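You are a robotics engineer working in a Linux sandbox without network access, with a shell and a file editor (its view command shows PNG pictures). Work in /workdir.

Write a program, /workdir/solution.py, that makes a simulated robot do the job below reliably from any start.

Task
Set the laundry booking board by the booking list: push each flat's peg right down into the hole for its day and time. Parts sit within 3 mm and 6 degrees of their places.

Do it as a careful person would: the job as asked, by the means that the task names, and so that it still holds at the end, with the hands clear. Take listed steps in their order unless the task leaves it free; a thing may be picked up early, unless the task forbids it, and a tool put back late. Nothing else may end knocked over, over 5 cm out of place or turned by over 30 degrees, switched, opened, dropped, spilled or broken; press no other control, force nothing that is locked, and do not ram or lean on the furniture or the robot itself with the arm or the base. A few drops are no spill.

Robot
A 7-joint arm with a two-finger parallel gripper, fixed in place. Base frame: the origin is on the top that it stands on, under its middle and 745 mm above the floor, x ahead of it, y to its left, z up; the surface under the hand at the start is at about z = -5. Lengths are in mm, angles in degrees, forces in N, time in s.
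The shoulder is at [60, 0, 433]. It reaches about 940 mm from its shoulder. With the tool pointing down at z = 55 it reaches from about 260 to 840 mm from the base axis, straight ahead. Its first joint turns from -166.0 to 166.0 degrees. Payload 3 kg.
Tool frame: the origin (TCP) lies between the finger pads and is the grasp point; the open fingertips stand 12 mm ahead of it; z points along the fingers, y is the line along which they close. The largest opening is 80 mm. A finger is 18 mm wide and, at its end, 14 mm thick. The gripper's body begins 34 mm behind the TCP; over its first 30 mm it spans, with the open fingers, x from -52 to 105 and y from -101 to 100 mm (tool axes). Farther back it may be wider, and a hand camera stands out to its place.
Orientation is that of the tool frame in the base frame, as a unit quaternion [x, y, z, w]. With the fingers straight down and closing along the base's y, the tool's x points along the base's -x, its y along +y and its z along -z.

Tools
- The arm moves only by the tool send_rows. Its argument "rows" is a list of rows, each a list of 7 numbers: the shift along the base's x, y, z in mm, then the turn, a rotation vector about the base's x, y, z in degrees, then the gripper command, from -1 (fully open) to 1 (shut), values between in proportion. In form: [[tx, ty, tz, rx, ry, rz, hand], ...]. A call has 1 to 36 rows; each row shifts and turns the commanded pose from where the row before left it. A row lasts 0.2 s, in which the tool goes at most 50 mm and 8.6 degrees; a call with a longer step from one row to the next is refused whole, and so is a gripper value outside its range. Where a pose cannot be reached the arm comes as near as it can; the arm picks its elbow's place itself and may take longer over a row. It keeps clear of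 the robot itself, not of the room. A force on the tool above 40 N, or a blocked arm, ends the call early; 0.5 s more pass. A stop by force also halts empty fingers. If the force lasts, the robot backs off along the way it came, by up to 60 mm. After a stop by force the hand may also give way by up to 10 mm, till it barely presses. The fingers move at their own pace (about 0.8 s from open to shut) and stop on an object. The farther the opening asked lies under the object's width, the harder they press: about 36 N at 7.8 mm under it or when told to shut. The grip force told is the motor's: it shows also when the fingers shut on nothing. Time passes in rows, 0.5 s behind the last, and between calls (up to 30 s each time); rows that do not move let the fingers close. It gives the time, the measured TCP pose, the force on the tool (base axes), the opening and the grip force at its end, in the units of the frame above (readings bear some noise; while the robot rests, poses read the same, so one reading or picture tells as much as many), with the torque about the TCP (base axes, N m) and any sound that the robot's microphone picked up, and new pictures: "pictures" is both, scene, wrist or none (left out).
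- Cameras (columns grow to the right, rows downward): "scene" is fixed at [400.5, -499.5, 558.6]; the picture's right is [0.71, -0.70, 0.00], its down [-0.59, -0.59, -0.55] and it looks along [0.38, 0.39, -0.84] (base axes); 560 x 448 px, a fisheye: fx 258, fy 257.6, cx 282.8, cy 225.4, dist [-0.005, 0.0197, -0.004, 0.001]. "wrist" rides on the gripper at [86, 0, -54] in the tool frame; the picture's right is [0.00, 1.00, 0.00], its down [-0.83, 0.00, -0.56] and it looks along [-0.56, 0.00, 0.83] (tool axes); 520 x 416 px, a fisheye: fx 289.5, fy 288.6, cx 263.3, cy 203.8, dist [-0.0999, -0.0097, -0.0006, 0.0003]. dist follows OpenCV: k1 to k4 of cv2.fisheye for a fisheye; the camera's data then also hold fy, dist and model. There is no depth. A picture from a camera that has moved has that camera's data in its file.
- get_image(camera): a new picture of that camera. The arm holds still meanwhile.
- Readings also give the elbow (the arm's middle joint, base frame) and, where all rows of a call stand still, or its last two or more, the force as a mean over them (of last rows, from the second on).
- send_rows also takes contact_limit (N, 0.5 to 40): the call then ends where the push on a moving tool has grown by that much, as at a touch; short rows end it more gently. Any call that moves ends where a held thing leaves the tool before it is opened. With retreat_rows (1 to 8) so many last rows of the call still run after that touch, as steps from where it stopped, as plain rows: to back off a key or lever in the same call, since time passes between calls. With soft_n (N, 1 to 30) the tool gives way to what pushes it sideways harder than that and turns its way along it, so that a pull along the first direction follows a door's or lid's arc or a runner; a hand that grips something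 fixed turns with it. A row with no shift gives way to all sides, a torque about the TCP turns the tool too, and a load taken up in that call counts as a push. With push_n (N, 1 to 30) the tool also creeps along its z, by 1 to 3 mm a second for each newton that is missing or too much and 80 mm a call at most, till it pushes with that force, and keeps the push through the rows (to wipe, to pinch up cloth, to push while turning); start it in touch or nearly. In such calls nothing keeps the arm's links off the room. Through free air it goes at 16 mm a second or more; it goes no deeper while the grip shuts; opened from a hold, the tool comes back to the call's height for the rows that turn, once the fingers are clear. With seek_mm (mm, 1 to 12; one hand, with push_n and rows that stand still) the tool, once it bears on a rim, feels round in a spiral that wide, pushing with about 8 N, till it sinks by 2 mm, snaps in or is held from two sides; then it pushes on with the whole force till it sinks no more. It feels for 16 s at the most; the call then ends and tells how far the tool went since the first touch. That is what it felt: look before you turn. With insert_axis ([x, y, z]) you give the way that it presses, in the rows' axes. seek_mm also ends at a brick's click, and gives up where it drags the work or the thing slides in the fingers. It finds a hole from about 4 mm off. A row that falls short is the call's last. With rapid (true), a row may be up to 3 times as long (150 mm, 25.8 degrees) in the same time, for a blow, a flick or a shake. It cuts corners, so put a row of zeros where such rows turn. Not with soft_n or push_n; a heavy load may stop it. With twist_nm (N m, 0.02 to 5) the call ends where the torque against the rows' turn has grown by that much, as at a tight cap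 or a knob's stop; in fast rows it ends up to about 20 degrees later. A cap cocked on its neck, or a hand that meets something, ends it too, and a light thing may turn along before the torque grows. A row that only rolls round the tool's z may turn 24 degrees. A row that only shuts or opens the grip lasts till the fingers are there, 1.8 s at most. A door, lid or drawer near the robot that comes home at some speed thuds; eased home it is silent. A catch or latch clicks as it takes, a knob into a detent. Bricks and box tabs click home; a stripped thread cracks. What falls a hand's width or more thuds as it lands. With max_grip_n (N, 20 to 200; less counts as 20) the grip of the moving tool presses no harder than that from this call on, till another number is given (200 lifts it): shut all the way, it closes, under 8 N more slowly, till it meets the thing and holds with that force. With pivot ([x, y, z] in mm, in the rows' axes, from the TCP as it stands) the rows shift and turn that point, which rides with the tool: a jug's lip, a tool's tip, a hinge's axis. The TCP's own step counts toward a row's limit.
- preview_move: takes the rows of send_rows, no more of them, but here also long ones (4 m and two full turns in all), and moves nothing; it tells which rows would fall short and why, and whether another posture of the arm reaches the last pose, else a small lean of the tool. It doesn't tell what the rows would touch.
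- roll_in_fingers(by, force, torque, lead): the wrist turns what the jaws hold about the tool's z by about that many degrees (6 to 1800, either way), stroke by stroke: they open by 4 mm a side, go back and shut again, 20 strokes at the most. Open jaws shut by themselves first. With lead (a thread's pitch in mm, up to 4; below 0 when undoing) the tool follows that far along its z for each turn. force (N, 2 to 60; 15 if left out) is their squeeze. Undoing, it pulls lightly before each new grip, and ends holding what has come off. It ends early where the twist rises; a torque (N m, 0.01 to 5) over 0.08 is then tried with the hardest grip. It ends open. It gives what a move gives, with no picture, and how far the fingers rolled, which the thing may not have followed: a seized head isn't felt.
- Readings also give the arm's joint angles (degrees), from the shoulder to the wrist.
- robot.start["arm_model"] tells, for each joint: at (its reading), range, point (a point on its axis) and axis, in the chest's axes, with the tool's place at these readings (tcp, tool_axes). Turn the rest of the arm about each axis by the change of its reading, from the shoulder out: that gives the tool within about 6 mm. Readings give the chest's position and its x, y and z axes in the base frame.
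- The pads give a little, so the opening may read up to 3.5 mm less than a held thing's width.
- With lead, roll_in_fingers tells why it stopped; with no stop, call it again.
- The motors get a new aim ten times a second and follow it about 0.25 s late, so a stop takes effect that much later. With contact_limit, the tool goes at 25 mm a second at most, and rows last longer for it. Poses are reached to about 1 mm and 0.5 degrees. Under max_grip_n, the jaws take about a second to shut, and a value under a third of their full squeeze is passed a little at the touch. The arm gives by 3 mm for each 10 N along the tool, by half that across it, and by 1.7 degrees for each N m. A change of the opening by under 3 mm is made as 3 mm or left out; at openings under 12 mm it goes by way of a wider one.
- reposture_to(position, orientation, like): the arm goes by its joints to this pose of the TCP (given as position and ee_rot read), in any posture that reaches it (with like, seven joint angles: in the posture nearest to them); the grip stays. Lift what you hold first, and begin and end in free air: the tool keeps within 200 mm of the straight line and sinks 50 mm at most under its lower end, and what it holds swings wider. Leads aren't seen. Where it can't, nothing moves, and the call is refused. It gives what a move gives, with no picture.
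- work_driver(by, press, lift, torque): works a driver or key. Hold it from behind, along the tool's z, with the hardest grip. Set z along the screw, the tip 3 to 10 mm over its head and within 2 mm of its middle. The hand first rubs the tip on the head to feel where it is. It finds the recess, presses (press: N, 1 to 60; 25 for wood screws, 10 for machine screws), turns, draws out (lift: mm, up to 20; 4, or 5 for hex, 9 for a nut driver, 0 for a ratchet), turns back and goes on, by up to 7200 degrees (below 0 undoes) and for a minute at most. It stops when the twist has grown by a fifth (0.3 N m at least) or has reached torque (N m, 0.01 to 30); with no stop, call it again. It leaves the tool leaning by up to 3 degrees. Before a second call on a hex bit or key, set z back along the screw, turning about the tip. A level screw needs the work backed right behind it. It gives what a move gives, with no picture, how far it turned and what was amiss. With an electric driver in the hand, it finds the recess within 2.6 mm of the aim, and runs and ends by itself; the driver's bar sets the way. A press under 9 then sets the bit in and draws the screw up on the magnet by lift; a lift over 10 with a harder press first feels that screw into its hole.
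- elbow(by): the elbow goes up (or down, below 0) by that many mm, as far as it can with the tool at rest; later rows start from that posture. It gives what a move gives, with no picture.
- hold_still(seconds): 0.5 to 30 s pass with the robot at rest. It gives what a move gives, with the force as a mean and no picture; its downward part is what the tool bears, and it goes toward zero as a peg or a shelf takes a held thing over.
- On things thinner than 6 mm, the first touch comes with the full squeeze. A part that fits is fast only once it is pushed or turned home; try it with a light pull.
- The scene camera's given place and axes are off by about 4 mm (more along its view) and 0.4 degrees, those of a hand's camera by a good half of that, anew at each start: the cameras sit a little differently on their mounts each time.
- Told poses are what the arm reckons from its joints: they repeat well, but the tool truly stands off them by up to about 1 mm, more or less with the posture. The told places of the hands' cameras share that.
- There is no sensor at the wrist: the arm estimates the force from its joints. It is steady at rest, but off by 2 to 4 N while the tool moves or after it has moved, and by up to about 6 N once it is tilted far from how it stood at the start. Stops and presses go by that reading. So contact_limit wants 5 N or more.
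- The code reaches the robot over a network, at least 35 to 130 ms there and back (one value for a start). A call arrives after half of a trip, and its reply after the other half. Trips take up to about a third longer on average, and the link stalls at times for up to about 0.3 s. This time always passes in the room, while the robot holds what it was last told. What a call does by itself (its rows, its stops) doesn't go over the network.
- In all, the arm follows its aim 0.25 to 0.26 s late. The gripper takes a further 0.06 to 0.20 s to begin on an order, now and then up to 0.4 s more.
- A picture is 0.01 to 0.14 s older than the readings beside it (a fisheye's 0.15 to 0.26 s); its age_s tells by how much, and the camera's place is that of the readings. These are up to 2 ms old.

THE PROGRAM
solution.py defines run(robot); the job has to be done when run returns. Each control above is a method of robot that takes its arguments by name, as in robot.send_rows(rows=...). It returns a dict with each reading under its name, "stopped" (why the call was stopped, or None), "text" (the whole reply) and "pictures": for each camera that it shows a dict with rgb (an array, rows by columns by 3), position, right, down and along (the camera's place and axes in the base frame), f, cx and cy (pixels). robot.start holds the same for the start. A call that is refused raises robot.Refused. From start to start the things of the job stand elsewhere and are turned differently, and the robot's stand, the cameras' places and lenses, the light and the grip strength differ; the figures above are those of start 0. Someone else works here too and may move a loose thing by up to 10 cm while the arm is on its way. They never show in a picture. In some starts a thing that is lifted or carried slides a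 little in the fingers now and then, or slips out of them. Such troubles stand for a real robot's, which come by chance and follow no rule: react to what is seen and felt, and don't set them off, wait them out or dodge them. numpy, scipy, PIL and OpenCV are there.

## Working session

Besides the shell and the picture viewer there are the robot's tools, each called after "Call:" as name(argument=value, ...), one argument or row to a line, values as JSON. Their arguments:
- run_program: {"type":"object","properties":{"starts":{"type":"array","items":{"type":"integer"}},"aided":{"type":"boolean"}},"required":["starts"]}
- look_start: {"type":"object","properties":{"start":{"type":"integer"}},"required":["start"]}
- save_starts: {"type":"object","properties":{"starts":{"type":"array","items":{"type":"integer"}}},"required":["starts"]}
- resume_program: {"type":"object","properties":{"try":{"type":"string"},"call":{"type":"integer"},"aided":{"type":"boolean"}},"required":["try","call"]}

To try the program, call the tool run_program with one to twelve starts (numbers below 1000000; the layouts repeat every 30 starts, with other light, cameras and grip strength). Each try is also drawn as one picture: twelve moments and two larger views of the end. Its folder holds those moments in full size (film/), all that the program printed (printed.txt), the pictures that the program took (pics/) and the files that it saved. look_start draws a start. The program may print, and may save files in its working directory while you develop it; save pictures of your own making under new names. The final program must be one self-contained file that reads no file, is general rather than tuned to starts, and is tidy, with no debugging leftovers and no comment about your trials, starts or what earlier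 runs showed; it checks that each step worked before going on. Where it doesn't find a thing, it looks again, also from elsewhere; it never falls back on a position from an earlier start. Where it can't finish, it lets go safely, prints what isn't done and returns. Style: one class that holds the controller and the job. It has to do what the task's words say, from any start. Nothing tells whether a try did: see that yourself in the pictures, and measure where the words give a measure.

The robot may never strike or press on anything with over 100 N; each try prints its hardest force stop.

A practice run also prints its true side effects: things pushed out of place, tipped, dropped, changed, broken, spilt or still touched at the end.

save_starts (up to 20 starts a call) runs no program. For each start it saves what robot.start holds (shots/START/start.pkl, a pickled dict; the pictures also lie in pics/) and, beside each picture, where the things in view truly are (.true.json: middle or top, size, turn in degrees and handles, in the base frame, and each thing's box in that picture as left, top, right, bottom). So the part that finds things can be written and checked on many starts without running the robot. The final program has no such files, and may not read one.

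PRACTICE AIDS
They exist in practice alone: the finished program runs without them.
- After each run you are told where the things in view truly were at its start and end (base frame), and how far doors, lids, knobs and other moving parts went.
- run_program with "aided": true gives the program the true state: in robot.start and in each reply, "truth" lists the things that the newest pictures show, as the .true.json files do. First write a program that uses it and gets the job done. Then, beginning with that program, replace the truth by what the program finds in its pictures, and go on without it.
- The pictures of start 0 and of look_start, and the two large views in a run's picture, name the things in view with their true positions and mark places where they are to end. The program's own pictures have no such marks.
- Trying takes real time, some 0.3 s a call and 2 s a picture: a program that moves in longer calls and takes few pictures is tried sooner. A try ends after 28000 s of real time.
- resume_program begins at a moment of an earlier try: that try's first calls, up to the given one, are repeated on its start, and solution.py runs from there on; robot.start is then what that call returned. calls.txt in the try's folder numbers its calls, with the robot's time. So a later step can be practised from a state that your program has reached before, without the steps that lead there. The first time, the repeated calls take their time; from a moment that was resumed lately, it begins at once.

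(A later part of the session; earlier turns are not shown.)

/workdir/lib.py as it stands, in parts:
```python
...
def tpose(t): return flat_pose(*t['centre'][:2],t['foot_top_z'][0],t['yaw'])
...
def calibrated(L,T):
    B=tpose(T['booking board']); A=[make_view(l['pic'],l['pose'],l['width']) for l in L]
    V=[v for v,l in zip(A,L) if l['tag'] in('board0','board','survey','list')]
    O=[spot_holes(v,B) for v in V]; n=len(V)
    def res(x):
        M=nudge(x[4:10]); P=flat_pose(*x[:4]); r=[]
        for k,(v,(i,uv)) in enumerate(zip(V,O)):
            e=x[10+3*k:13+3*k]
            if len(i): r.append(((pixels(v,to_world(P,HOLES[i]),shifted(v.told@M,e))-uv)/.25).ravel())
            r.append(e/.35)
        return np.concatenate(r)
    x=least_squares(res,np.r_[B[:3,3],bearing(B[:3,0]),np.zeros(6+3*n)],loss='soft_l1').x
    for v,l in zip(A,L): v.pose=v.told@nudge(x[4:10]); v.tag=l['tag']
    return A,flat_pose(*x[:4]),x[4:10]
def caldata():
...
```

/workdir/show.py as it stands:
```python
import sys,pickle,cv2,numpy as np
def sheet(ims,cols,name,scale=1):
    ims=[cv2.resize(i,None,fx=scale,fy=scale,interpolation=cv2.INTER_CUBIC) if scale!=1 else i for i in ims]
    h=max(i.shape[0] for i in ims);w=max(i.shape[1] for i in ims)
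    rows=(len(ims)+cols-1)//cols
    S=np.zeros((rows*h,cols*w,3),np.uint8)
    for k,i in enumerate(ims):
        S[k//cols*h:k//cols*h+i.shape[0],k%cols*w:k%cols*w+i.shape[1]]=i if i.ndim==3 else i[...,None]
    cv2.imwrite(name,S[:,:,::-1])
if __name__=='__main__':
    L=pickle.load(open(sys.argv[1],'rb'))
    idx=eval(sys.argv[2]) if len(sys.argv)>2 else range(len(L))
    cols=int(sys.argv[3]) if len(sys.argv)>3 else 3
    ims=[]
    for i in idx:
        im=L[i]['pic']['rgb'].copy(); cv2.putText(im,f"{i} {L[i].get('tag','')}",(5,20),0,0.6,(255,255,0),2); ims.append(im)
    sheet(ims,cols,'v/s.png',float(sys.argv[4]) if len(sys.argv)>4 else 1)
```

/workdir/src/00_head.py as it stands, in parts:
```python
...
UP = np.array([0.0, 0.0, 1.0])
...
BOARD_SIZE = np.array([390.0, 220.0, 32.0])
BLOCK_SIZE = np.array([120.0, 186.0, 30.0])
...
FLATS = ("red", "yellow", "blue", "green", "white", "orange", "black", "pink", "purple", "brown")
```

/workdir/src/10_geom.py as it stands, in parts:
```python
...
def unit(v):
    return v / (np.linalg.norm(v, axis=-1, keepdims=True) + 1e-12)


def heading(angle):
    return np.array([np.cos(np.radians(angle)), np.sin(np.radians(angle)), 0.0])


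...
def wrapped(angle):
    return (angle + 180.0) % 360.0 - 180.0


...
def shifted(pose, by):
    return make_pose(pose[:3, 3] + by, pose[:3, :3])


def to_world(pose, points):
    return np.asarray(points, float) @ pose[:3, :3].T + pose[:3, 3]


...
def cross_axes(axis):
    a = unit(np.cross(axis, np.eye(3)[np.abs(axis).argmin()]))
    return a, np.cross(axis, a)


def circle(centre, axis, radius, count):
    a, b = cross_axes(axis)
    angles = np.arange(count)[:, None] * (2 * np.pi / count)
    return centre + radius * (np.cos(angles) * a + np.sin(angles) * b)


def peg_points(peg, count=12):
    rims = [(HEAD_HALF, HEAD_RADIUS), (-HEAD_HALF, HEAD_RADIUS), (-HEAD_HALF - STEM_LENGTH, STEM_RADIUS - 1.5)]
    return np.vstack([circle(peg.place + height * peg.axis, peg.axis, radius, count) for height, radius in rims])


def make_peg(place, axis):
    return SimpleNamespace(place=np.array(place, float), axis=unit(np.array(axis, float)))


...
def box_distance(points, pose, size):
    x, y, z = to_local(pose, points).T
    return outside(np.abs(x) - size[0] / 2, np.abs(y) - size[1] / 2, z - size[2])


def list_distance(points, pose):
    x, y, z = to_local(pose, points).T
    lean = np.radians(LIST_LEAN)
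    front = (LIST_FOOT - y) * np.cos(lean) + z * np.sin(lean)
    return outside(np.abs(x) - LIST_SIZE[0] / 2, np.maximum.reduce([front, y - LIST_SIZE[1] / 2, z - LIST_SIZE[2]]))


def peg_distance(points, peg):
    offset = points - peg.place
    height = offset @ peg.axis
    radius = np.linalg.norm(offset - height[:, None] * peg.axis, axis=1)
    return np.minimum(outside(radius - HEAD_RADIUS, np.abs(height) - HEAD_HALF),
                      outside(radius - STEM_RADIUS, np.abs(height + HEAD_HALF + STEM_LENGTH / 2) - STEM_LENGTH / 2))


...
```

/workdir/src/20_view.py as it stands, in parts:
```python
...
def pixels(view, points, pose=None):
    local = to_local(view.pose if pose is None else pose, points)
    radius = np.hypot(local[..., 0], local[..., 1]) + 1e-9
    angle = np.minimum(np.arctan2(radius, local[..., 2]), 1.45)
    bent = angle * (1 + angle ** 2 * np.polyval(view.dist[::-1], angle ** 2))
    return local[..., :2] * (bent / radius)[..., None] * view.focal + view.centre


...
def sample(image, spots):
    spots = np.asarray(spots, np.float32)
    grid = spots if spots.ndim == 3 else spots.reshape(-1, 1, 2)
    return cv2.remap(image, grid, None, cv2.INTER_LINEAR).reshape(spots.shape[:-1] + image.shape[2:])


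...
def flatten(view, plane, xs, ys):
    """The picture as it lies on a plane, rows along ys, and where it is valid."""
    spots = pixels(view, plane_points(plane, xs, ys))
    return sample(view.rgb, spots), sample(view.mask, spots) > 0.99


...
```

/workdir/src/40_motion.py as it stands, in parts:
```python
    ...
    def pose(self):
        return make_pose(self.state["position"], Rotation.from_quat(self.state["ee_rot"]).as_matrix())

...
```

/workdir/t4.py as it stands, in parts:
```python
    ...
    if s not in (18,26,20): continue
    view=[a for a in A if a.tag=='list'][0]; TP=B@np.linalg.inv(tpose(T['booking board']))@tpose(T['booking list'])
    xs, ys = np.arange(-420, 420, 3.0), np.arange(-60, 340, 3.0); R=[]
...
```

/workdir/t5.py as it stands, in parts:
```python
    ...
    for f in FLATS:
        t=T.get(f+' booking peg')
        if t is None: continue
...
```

View /workdir/v/s.png

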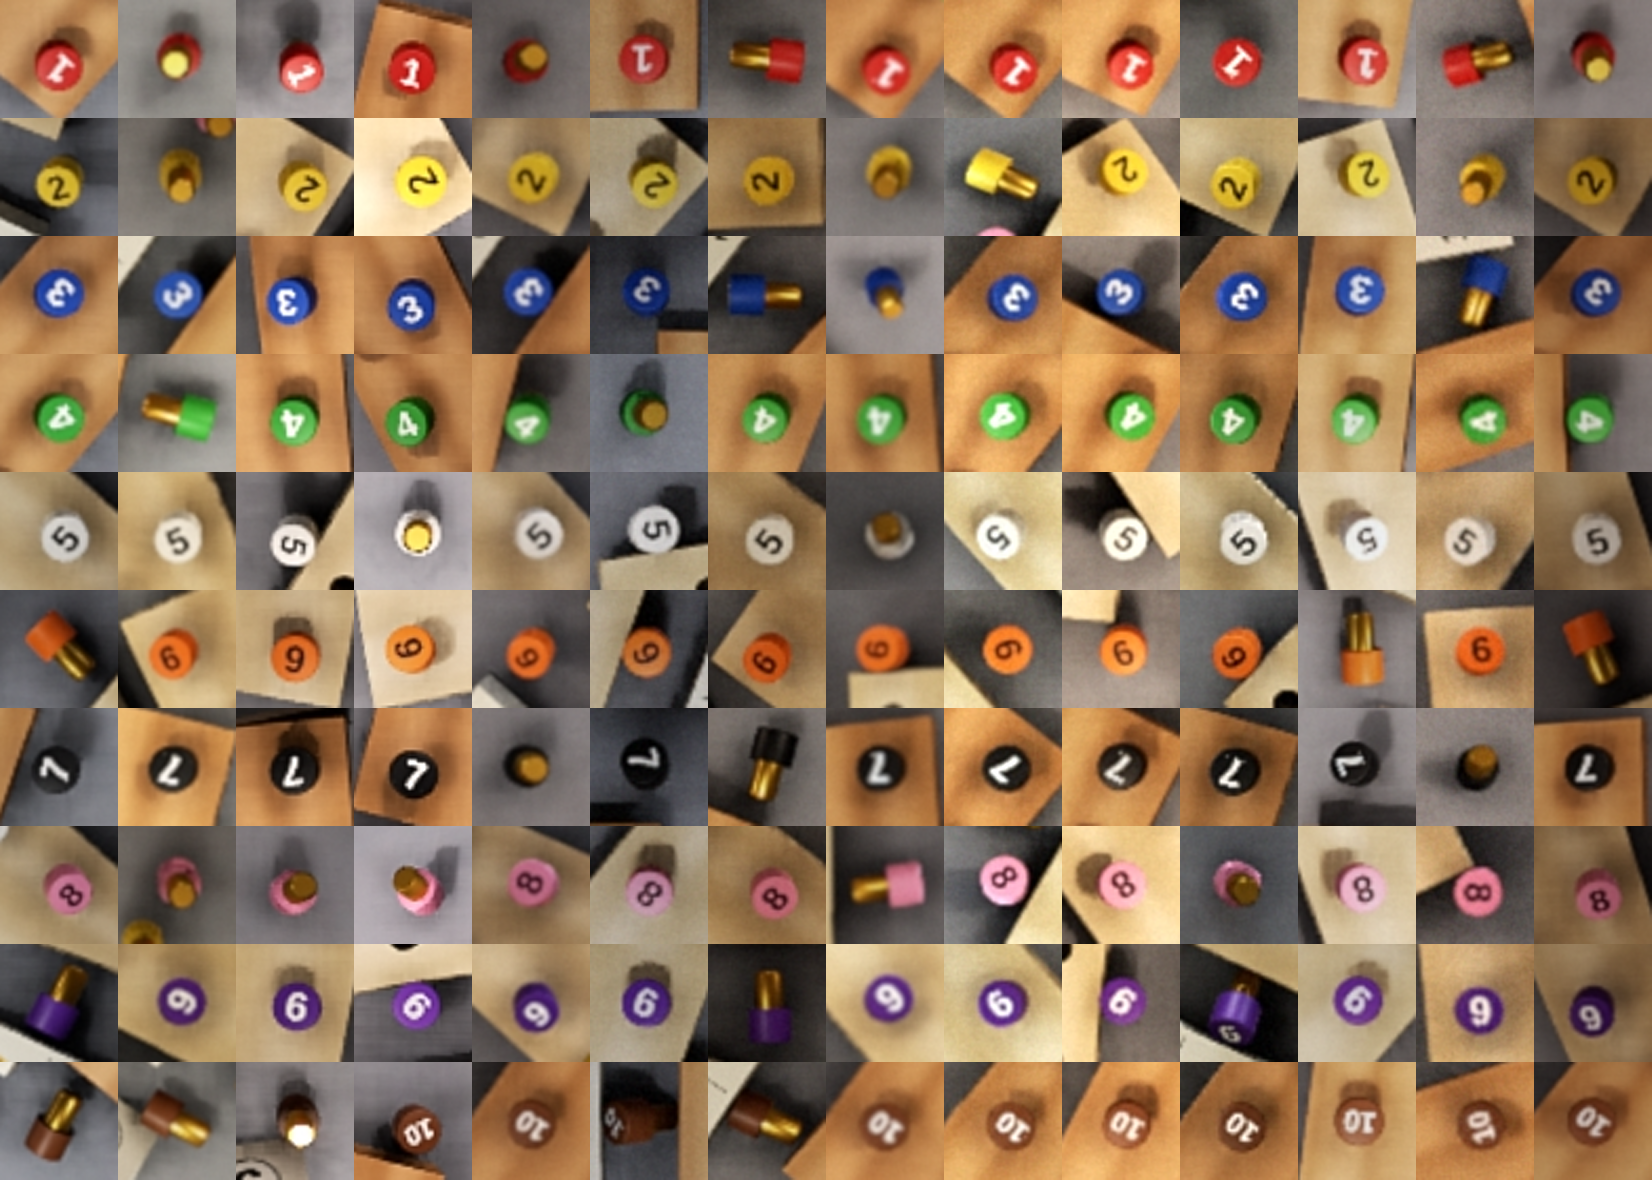

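```bash
cd /workdir && cat > t6.py <<'E'
from lib import *
for s,A,B,T in caldata():
    if s not in (1,4,9,18,20,29): continue
    print(s)
    for v in A[:16]:
        im,val=flatten(v,B,np.arange(-300,300,5.),np.arange(-330,-150,5.))
        im2,val2=flatten(v,shifted(B,32*UP),np.arange(-190,190,5.),np.arange(-105,105,5.))
        print('  ',v.tag,np.median(im[val],0) if val.sum()>100 else None, np.median(im2[val2],0) if val2.sum()>100 else None, v.rgb[v.mask>0].mean().round(), v.rgb.mean().round())
E
python t6.py
```

```text
1
   board0 [111.8  113.03 120.05] [207.99 202.96 189.25] 125.0 108.0
   list None [219.24 214.19 200.88] 119.0 109.0
   board None [203.37 198.5  185.27] 141.0 122.0
   board [127.   128.38 134.84] [205.82 201.   188.36] 140.0 129.0
   board [84.55 85.18 90.25] [214.88 209.28 194.96] 151.0 135.0
   board [106.86 108.29 114.92] [151.7  145.68 128.99] 121.0 113.0
   survey [83.15 83.73 89.05] [168.04 162.25 145.67] 120.0 110.0
   survey [79.53 80.28 85.27] [154.78 149.36 135.17] 112.0 102.0
   survey [92.   92.33 97.57] [183.19 177.78 162.17] 130.0 116.0
   survey [104.25 106.17 112.11] [197.56 192.67 178.95] 100.0 91.0
   survey [101.98 102.44 108.88] [213.43 208.29 194.28] 108.0 101.0
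   survey [114.54 116.17 123.36] [218.16 212.85 199.62] 88.0 85.0
   survey [105.83 106.99 113.93] [216.28 211.14 197.25] 80.0 78.0
   pink [109.   110.05 117.06] [207.03 202.05 189.  ] 93.0 89.0
   white [121.09 121.97 127.98] [216.84 211.11 198.32] 93.0 90.0
   orange None None 70.0 74.0
4
   board0 [97.58 93.81 95.27] [196.97 186.13 169.  ] 115.0 107.0
   list None [224.79 213.34 196.38] 128.0 117.0
   board None [217.05 205.16 186.25] 151.0 133.0
   board [110.9  106.19 107.84] [218.31 206.38 187.02] 149.0 136.0
   board [80.81 77.11 78.27] [217.97 206.41 187.5 ] 151.0 138.0
   board [102.81  98.88 100.84] [160.94 147.09 125.34] 123.0 115.0
   survey None [232.31 220.85 202.5 ] 129.0 119.0
   survey [116.75 112.25 113.98] [233.09 220.84 201.36] 105.0 103.0
   survey [113.48 109.15 110.87] [228.11 215.85 195.94] 134.0 121.0
   survey [107.49 103.23 104.85] [208.88 197.94 180.91] 102.0 98.0
   survey [101.71  97.49  98.97] [208.6  196.74 178.22] 125.0 111.0
   survey [121.34 116.66 118.22] [223.16 210.39 191.03] 110.0 103.0
   survey [106.03 101.94 103.09] [216.11 204.21 186.44] 114.0 108.0
   white [124.84 119.45 120.25] None 101.0 102.0
   pink [122.59 117.28 118.93] None 97.0 93.0
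   purple [76.36 72.62 73.5 ] [222.6  210.59 194.94] 127.0 117.0
9
   board0 [157.64 150.86 154.38] [254.03 244.61 229.37] 167.0 150.0
   list None [248.59 238.15 224.03] 152.0 138.0
   board None [254.   244.18 229.38] 189.0 167.0
   board [109.61 104.03 107.12] [205.27 193.31 176.  ] 138.0 126.0
   board [146.75 140.12 144.48] [254.72 254.48 243.07] 193.0 174.0
   board [170.36 162.84 166.99] [213.81 199.99 180.87] 169.0 155.0
   survey [110.63 104.58 108.69] [217.84 204.97 186.45] 119.0 113.0
   survey [124.99 118.89 122.83] [215.35 200.82 179.25] 120.0 112.0
   survey [110.   104.91 108.58] [212.52 199.53 180.8 ] 124.0 114.0
   survey [176.89 169.54 173.  ] [254.59 247.   232.12] 151.0 138.0
   survey [152.97 146.26 149.66] [232.06 221.75 207.66] 148.0 134.0
   survey [182.5  174.78 178.76] [254.77 254.47 240.23] 142.0 132.0
   survey [179.   171.27 175.22] [254.42 250.13 234.  ] 152.0 132.0
   pink None None 115.0 112.0
   white None None 145.0 134.0
   purple [161.54 154.75 158.07] [246.69 236.   221.78] 158.0 147.0
18
   board0 [94.15 87.32 81.84] [180.3  168.43 143.15] 102.0 99.0
   list None [184.23 172.34 147.07] 103.0 95.0
   board None [190.13 178.53 153.22] 127.0 113.0
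   board [102.11  94.33  89.25] [173.24 161.83 137.49] 110.0 104.0
   board [76.92 70.22 65.2 ] [176.94 165.88 141.26] 118.0 106.0
   board [92.63 86.04 80.74] [147.07 130.88 103.27] 103.0 100.0
   survey [80.85 73.67 68.73] [160.   143.8  115.65] 100.0 96.0
   survey [88.42 81.18 75.59] [165.82 149.92 121.31] 104.0 99.0
   survey [87.39 80.09 74.63] [167.71 153.13 125.64] 113.0 105.0
   survey [104.76  97.08  91.31] [204.39 191.13 162.54] 99.0 97.0
   survey [91.65 84.49 79.45] [189.72 178.18 152.63] 91.0 90.0
   survey [115.16 107.17 101.45] [211.61 199.23 173.09] 86.0 89.0
   survey [105.65  98.5   92.98] [210.81 199.17 173.33] 84.0 84.0
   pink [117.92 109.34 103.12] None 87.0 84.0
   white [135.38 125.77 118.48] [227.08 214.29 186.83] 94.0 92.0
   orange [124.82 115.8  109.14] [204.99 194.46 170.81] 83.0 83.0
20
   board0 [121.05 115.   112.65] [205.69 197.29 176.3 ] 126.0 116.0
   list None [228.5  219.25 197.25] 135.0 123.0
   board None [211.43 202.94 181.97] 151.0 134.0
   board [127.39 120.86 118.61] [220.32 211.29 189.44] 151.0 141.0
   board [104.38  98.19  96.  ] [216.08 207.34 185.35] 154.0 140.0
   board [123.37 116.43 113.93] [190.13 176.14 148.86] 140.0 132.0
   survey None [209.82 198.56 173.88] 123.0 117.0
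   survey [108.36 101.89  99.67] [197.96 187.95 165.94] 113.0 109.0
   survey [119.13 111.65 108.91] [216.62 206.63 184.11] 137.0 129.0
   survey [148.11 140.34 137.22] [248.34 238.43 214.29] 134.0 130.0
   survey [137.72 130.84 128.  ] [236.81 227.08 203.41] 137.0 133.0
   survey [133.85 127.12 124.72] [226.85 216.46 193.12] 115.0 113.0
   survey [138.28 130.08 126.35] [224.66 215.31 192.99] 104.0 103.0
   pink [144.43 136.19 129.91] [204.88 193.79 172.95] 105.0 101.0
   white None [231.68 221.94 199.69] 94.0 96.0
   yellow [115.25 109.76 107.95] None 94.0 91.0
29
   board0 [115.07 106.   104.  ] [181.99 169.   150.84] 108.0 98.0
   list None [172.77 160.12 142.53] 102.0 91.0
   board None [181.28 169.   152.14] 124.0 109.0
   board [118.   108.88 106.81] [182.71 170.63 153.78] 119.0 110.0
   board [83.45 75.96 73.39] [170.62 159.07 142.19] 118.0 105.0
   board [88.98 80.55 78.43] [141.94 126.12 105.12] 100.0 94.0
   survey None [166.04 152.83 133.53] 102.0 95.0
   survey [94.36 85.2  82.94] [173.55 160.1  140.79] 103.0 97.0
   survey [90.38 81.25 78.97] [166.3  154.02 136.39] 110.0 97.0
   survey [108.44  99.19  97.  ] [183.83 171.59 153.72] 94.0 83.0
   survey [108.04  99.37  97.22] [184.73 172.18 154.54] 92.0 85.0
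   survey [113.06 103.79 102.03] [186.58 173.95 156.59] 77.0 72.0
   survey [99.94 90.91 89.12] [185.97 173.9  156.37] 69.0 66.0
   pink [123.5 114.  111.5] [198.87 186.96 172.23] 77.0 74.0
   white [104.37  96.03  95.36] None 86.0 80.0
   orange None [198.06 184.85 167.64] 65.0 73.0
```

```bash
cd /workdir && cat > lab.py <<'E'
from lib import *
def white_of(A,B):
    P=[]
    for v in A:
        if v.tag=='survey':
            im,val=flatten(v,B,np.arange(-500,500,6.),np.arange(-330,100,6.)); P.append(im[val])
    P=np.vstack(P); w=np.median(P,0)
    ch=np.log(P+10)-np.log(P+10).mean(1,keepdims=True); m=np.median(ch,0); k=np.abs(ch-m).max(1)<.04
    return np.median(P[k],0)
def truepegs(A,B,T):
    C=B@np.linalg.inv(tpose(T['booking board'])); out={}
    for f in FLATS:
        t=T.get(f+' booking peg')
        if t is None: continue
        c=to_world(C,t['centre']); tilt=t['tilt']
        if tilt<15: out[f]=make_peg(c+11*UP,UP); continue
        if tilt>165: out[f]=make_peg(c-11*UP,-UP); continue
        best=None
        for y in np.arange(0,360,2.):
            ax=heading(y)*np.sin(np.radians(tilt))+UP*np.cos(np.radians(tilt)); sc=0
            a=np.cross(heading(y),UP)
            S=np.array([c-ax*h+a*w for h in (3,8,13,18) for w in (-6.5,-3,0,3,6.5)]); H=np.array([c+ax*h+a*w for h in (4,11,18) for w in (-11,-6,0,6,11)])
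            for v in A:
                if v.tag not in('survey',f) or sample(v.mask,pixels(v,c[None]))[0]<.99 or unit(v.pose[:3,3]-c)[2]<.75: continue
                p=sample(v.rgb,pixels(v,S))+10; l=np.log(p)
                sc+=np.exp(-((l[:,0]-l[:,1]-.38)/.15)**2-((l[:,1]-l[:,2]-.95)/.5)**2).mean()
                p=np.log(sample(v.rgb,pixels(v,H))+10); p-=p.mean(1,keepdims=True); sc-=3*p.std(0).mean()
                if f=='yellow': sc+=np.log(sample(v.rgb,pixels(v,H))+10)[:,1].mean()-l[:,1].mean()
            if best is None or sc>best[0]: best=(sc,ax)
        out[f]=make_peg(c+11*best[1],best[1])
    return out
def alldata():
    import os
    if not os.path.exists('v/tp.pkl'):
        pickle.dump({s:(white_of(A,B),truepegs(A,B,T)) for s,A,B,T in caldata()},open('v/tp.pkl','wb'))
    D=pickle.load(open('v/tp.pkl','rb'))
    for s,A,B,T in caldata():
        C=B@np.linalg.inv(tpose(T['booking board']))
        K={n:C@tpose(t) for n,t in T.items() if 'block' in n}
        yield SimpleNamespace(s=s,views=A,board=B,T=T,white=D[s][0],pegs=D[s][1],blocks=K,list=C@tpose(T['booking list']))
def crop(v,pegs,half=40,size=160,cols=((0,255,0),(255,0,255))):
    c=pegs[0].place-8*pegs[0].axis; u=pixels(v,c); r=half*290/np.linalg.norm(v.pose[:3,3]-c); k=size/(2*r)
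    M=np.array([[k,0,size/2-k*u[0]],[0,k,size/2-k*u[1]]]); im=cv2.warpAffine(np.uint8(v.rgb),M,(size,size),flags=cv2.INTER_CUBIC)
    for p,col in zip(pegs,cols):
        for q in pixels(v,peg_points(p,24))@M[:,:2].T+M[:,2]:
            x,y=np.int32(np.round(q))
            if 0<=x<size and 0<=y<size: im[y,x]=col
    return im
if __name__=='__main__':
    ims=[]
    for d in alldata():
        for f,p in d.pegs.items():
            if p.axis[2]<.95:
                V=[v for v in d.views if v.tag==f]
                if V: im=crop(V[0],[p]); cv2.putText(im,str(d.s),(2,12),0,.45,(255,255,255)); ims.append(im)
    print(len(ims)); sheet(ims,10,'v/s.png')
E
python lab.py
```

```text
35
```

View /workdir/v/s.png

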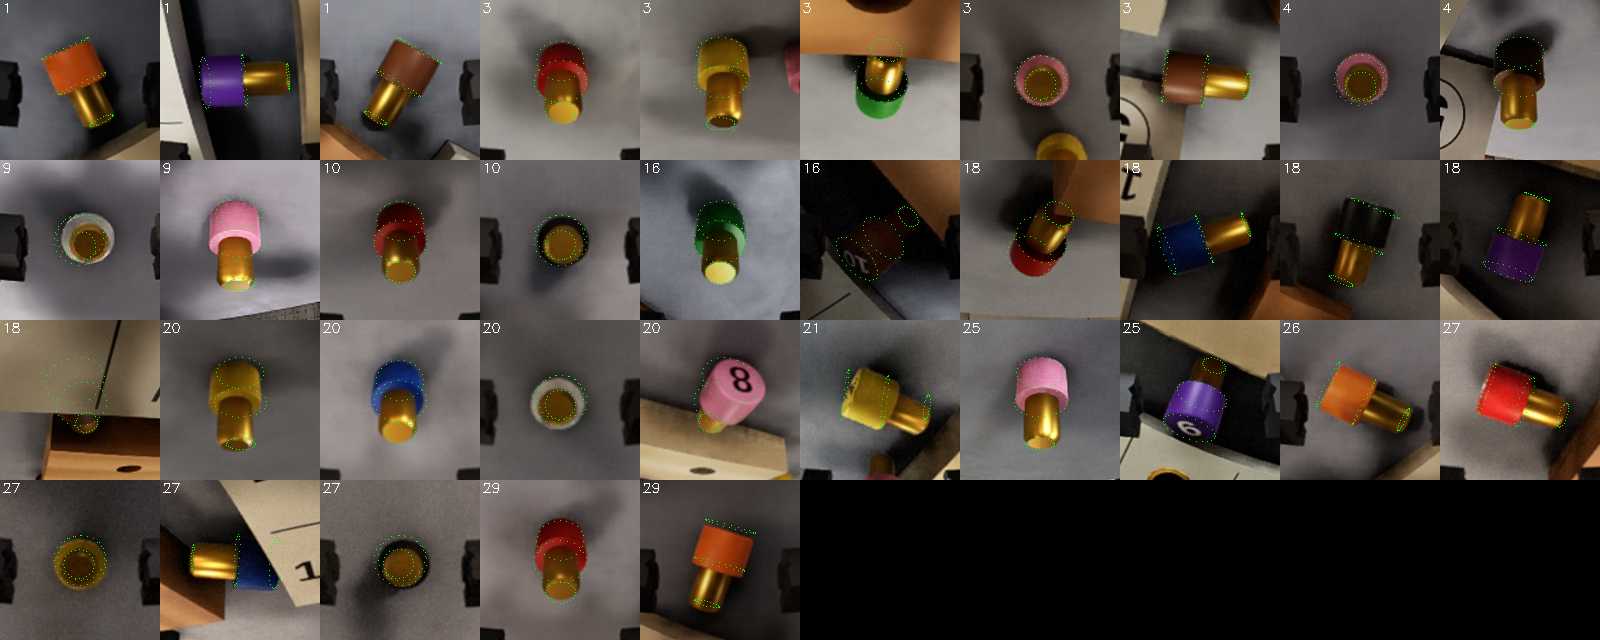

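```bash
cd /workdir && cat > lab2.py <<'E'
from lab import *
def surf(peg,r,h0,h1,n=200,rng=np.random.default_rng(0)):
    a,b=cross_axes(peg.axis); t=rng.uniform(0,2*np.pi,n)[:,None]; N=np.cos(t)*a+np.sin(t)*b
    return peg.place+r*N+rng.uniform(h0,h1,n)[:,None]*peg.axis,N
def ring(peg,r0,r1,h,sg,n=60,rng=np.random.default_rng(1)):
    a,b=cross_axes(peg.axis); t=rng.uniform(0,2*np.pi,n)[:,None]; N=np.cos(t)*a+np.sin(t)*b
    return peg.place+rng.uniform(r0,r1,n)[:,None]*N+h*peg.axis,np.tile(sg*peg.axis,(n,1))
def vis(d,v,P,N):
    c=v.pose[:3,3]; e=unit(c-P); ok=((e*N).sum(1)>.55)&(sample(v.mask,pixels(v,P))>.99)
    for t in np.arange(2,120,3.):
        Q=P+t*e
        g=np.minimum(box_distance(Q,d.board,BOARD_SIZE),list_distance(Q,d.list))
        for k in d.blocks.values(): g=np.minimum(g,box_distance(Q,k,BLOCK_SIZE))
        for p in d.pegs.values(): g=np.minimum(g,peg_distance(Q,p))
        ok&=g>min(.3*t,2)
    return ok
C={}
rng=np.random.default_rng(0)
for d in alldata():
    for v in d.views:
        if v.tag in('list','board0'): continue
        def add(n,P,N):
            if np.linalg.norm(P.mean(0)-v.pose[:3,3])>520: return
            k=vis(d,v,P,N)
            if k.any(): C.setdefault(n,[]).append(sample(v.rgb,pixels(v,P[k]))/d.white)
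        for f,p in d.pegs.items():
            add(f,*surf(p,13,-7,7,60)); add(f,*ring(p,10,11,10,1,20)); add(f,*ring(p,10,11,-10,-1,20))
            if p.axis[2]<.95: add('brass',*surf(p,8,-28,-13,60)); add('brass',*ring(p,0,5,-32,-1,20))
        for n,k in d.blocks.items():
            P=to_world(k,np.c_[rng.uniform(-18,18,60),rng.uniform(-88,88,60),np.full(60,30)]); add(n,P,np.tile(UP,(60,1)))
        P=to_world(d.board,np.c_[rng.uniform(-500,500,200),rng.uniform(-300,150,200),np.zeros(200)]); add('table',P,np.tile(UP,(200,1)))
        P=to_world(d.board,np.c_[rng.uniform(-190,190,30),rng.uniform(-105,-92,30),np.full(30,32)]); add('board',P,np.tile(UP,(30,1)))
C={k:np.vstack(v) for k,v in C.items()}; pickle.dump(C,open('v/col.pkl','wb'))
E
python lab2.py; cat > lab3.py <<'E'
from lib import *
C=pickle.load(open('v/col.pkl','rb')); ims=[]
for k,c in C.items():
    m=c.mean(1,keepdims=True); ch=(c-m)/(m+.06)
    a=(ch[:,0]-ch[:,1])/np.sqrt(2); b=(ch[:,0]+ch[:,1]-2*ch[:,2])/np.sqrt(6); L=np.log(m[:,0]+.06)
    h=np.degrees(np.arctan2(b,a)); h0=np.median(h); h=wrapped(h-h0)+h0
    print(f'{k:18}',len(c),'med',np.median(c,0),'hue',np.percentile(h,[3,50,97]).round(),'sat',np.percentile(np.hypot(a,b),[3,50,97]),'lum',np.percentile(m,[3,50,97]))
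    im=np.zeros((300,400,3),np.uint8)
    for x,y,q in zip(a,b,c): cv2.circle(im,(int(100+x*55),int(170-y*75)),0,[int(np.clip(t*150+30,0,255)) for t in q])
    for x,y,q in zip(np.hypot(a,b),L,c): cv2.circle(im,(int(240+x*70),int(90-y*80)),0,[int(np.clip(t*150+30,0,255)) for t in q])
    cv2.drawMarker(im,(100,170),(255,255,255)); cv2.drawMarker(im,(240,90),(255,255,255)); cv2.putText(im,k,(2,14),0,.5,(255,255,255)); ims.append(im)
sheet(ims,4,'v/s.png')
E
python lab3.py
```

```text
red                1325 med [1.4  0.37 0.29] hue [30. 33. 47.] sat [0.38 1.21 1.76] lum [0.14 0.7  1.41]
yellow             2842 med [1.38 1.14 0.25] hue [69. 76. 85.] sat [0.47 0.88 1.09] lum [0.33 0.93 1.57]
white              1952 med [1.56 1.57 1.49] hue [ 63.  78. 217.] sat [0.02 0.07 0.3 ] lum [0.53 1.54 2.19]
orange             2685 med [1.57 0.79 0.27] hue [41. 51. 62.] sat [0.44 1.04 1.45] lum [0.22 0.89 1.44]
brass              3991 med [0.95 0.64 0.14] hue [55. 68. 85.] sat [0.34 0.91 1.15] lum [0.23 0.58 1.85]
pink               1944 med [1.34 0.79 0.93] hue [ 1. 18. 37.] sat [0.16 0.41 0.69] lum [0.36 1.02 1.71]
purple             3248 med [0.59 0.28 0.8 ] hue [-64. -54.  21.] sat [0.14 0.6  0.84] lum [0.1  0.57 1.14]
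brown              1833 med [0.77 0.42 0.21] hue [36. 50. 56.] sat [0.3  0.76 1.21] lum [0.06 0.47 1.01]
beige peg block    5995 med [1.5  1.34 1.  ] hue [65. 71. 82.] sat [0.15 0.29 0.42] lum [0.78 1.28 1.77]
table              5971 med [0.88 0.88 0.88] hue [-149.   23.  168.] sat [0.   0.01 0.1 ] lum [0.19 0.88 1.4 ]
board              3120 med [1.73 1.73 1.58] hue [ 74.  86. 138.] sat [0.03 0.09 0.16] lum [1.07 1.68 2.25]
blue               2227 med [0.26 0.46 1.04] hue [-107. -103.  -37.] sat [0.18 0.87 1.24] lum [0.12 0.6  1.14]
brown peg block    3716 med [1.53 1.17 0.7 ] hue [57. 63. 70.] sat [0.36 0.51 0.7 ] lum [0.62 1.14 1.61]
green              1274 med [0.52 1.12 0.39] hue [ 88. 144. 148.] sat [0.31 0.77 1.15] lum [0.09 0.69 1.24]
black              1311 med [0.21 0.18 0.14] hue [-80.  58. 176.] sat [0.01 0.13 0.74] lum [0.01 0.18 0.87]
```

View /workdir/v/s.png

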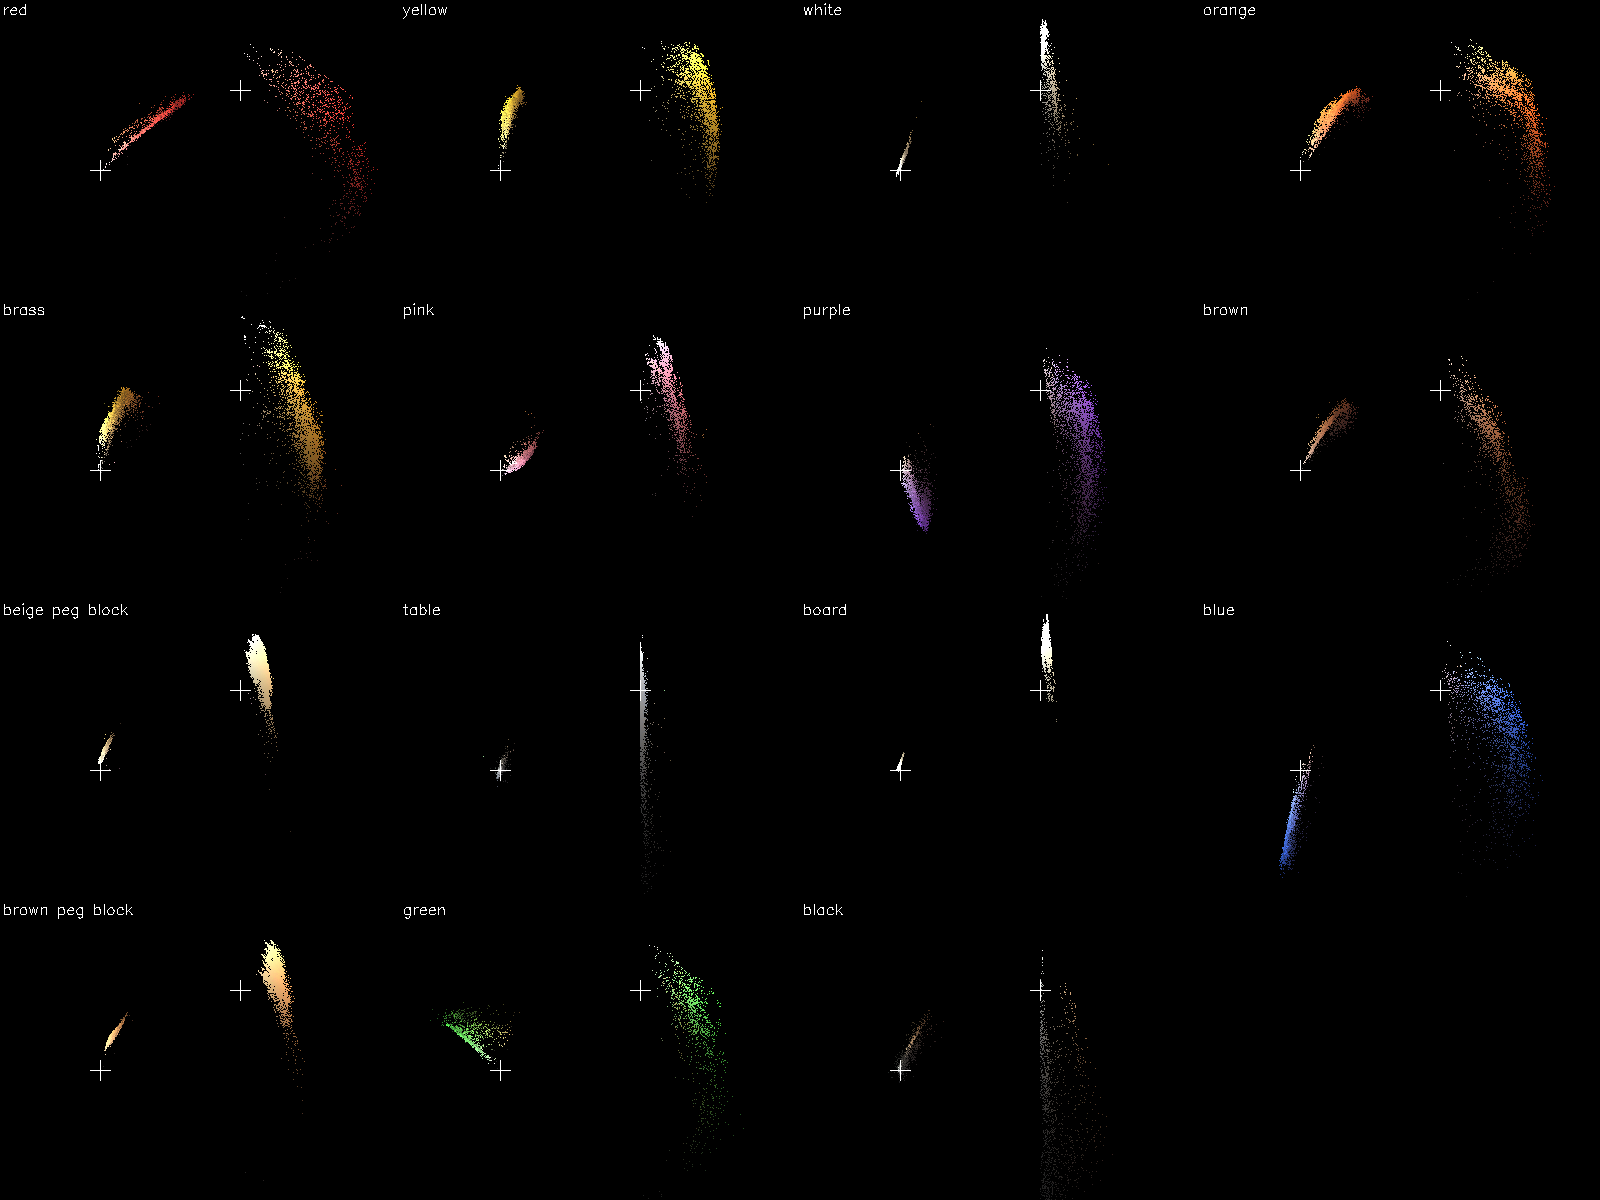

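```bash
cd /workdir && cat > lab4.py <<'E'
from lib import *
C=pickle.load(open('v/col.pkl','rb'))
names=list(FLATS)+['brass','table','board','brown peg block','beige peg block']
def feats(c):
    m=c.mean(-1)+.06
    return (c[...,0]-c[...,1])/np.sqrt(2)/m,(c[...,0]+c[...,1]-2*c[...,2])/np.sqrt(6)/m,np.log(m)
P=[]
for n in names:
    a,b,L=feats(C[n]); L0=np.median(L); sL=(np.percentile(L,90)-np.percentile(L,10))/2.56
    h=np.degrees(np.arctan2(b,a)); h0=np.median(h); h=wrapped(h-h0)+h0; s=np.hypot(a,b)
    fs=least_squares(lambda x:x[0]+x[1]*(L-L0)-s,[np.median(s),0],loss='soft_l1',f_scale=.05).x
    fh=least_squares(lambda x:(x[0]+x[1]*(L-L0)-h)*s,[h0,0],loss='soft_l1',f_scale=2).x
    rt=np.radians(h-fh[0]-fh[1]*(L-L0))*s; rr=s-fs[0]-fs[1]*(L-L0)
    print(f'{n:16} hue {fh[0]:5.0f} sat {fs[0]:.2f} L {L0:5.2f} dh {fh[1]:4.0f} ds {fs[1]:5.2f} sL {sL:.2f}  st {np.percentile(np.abs(rt),68):.3f} sr {np.percentile(np.abs(rr),68):.3f}')
    P.append([fh[0],fs[0],L0,fh[1],fs[1],sL])
E
python lab4.py
```

```text
red              hue    33 sat 1.11 L -0.27 dh    1 ds -0.55 sL 0.57  st 0.030 sr 0.266
yellow           hue    77 sat 0.86 L -0.01 dh    8 ds -0.23 sL 0.42  st 0.035 sr 0.120
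blue             hue  -104 sat 0.84 L -0.42 dh   -4 ds -0.27 sL 0.52  st 0.039 sr 0.232
green            hue   144 sat 0.74 L -0.28 dh    5 ds -0.22 sL 0.60  st 0.085 sr 0.173
white            hue    78 sat 0.08 L  0.47 dh   13 ds -0.16 sL 0.39  st 0.015 sr 0.049
orange           hue    51 sat 0.98 L -0.05 dh    8 ds -0.49 sL 0.43  st 0.046 sr 0.201
black            hue    55 sat 0.14 L -1.44 dh    7 ds -0.04 sL 0.79  st 0.038 sr 0.124
pink             hue    18 sat 0.41 L  0.08 dh  -10 ds -0.26 sL 0.40  st 0.045 sr 0.096
purple           hue   -55 sat 0.56 L -0.47 dh  -10 ds -0.13 sL 0.56  st 0.070 sr 0.176
brown            hue    50 sat 0.72 L -0.63 dh    7 ds -0.34 sL 0.66  st 0.032 sr 0.149
brass            hue    68 sat 0.90 L -0.45 dh    9 ds -0.31 sL 0.52  st 0.047 sr 0.118
table            hue   -21 sat 0.02 L -0.06 dh  -48 ds -0.03 sL 0.35  st 0.032 sr 0.014
board            hue    83 sat 0.08 L  0.55 dh    8 ds -0.03 sL 0.15  st 0.016 sr 0.038
brown peg block  hue    62 sat 0.52 L  0.18 dh    8 ds -0.23 sL 0.22  st 0.028 sr 0.074
beige peg block  hue    71 sat 0.29 L  0.29 dh   10 ds -0.21 sL 0.21  st 0.019 sr 0.064
```

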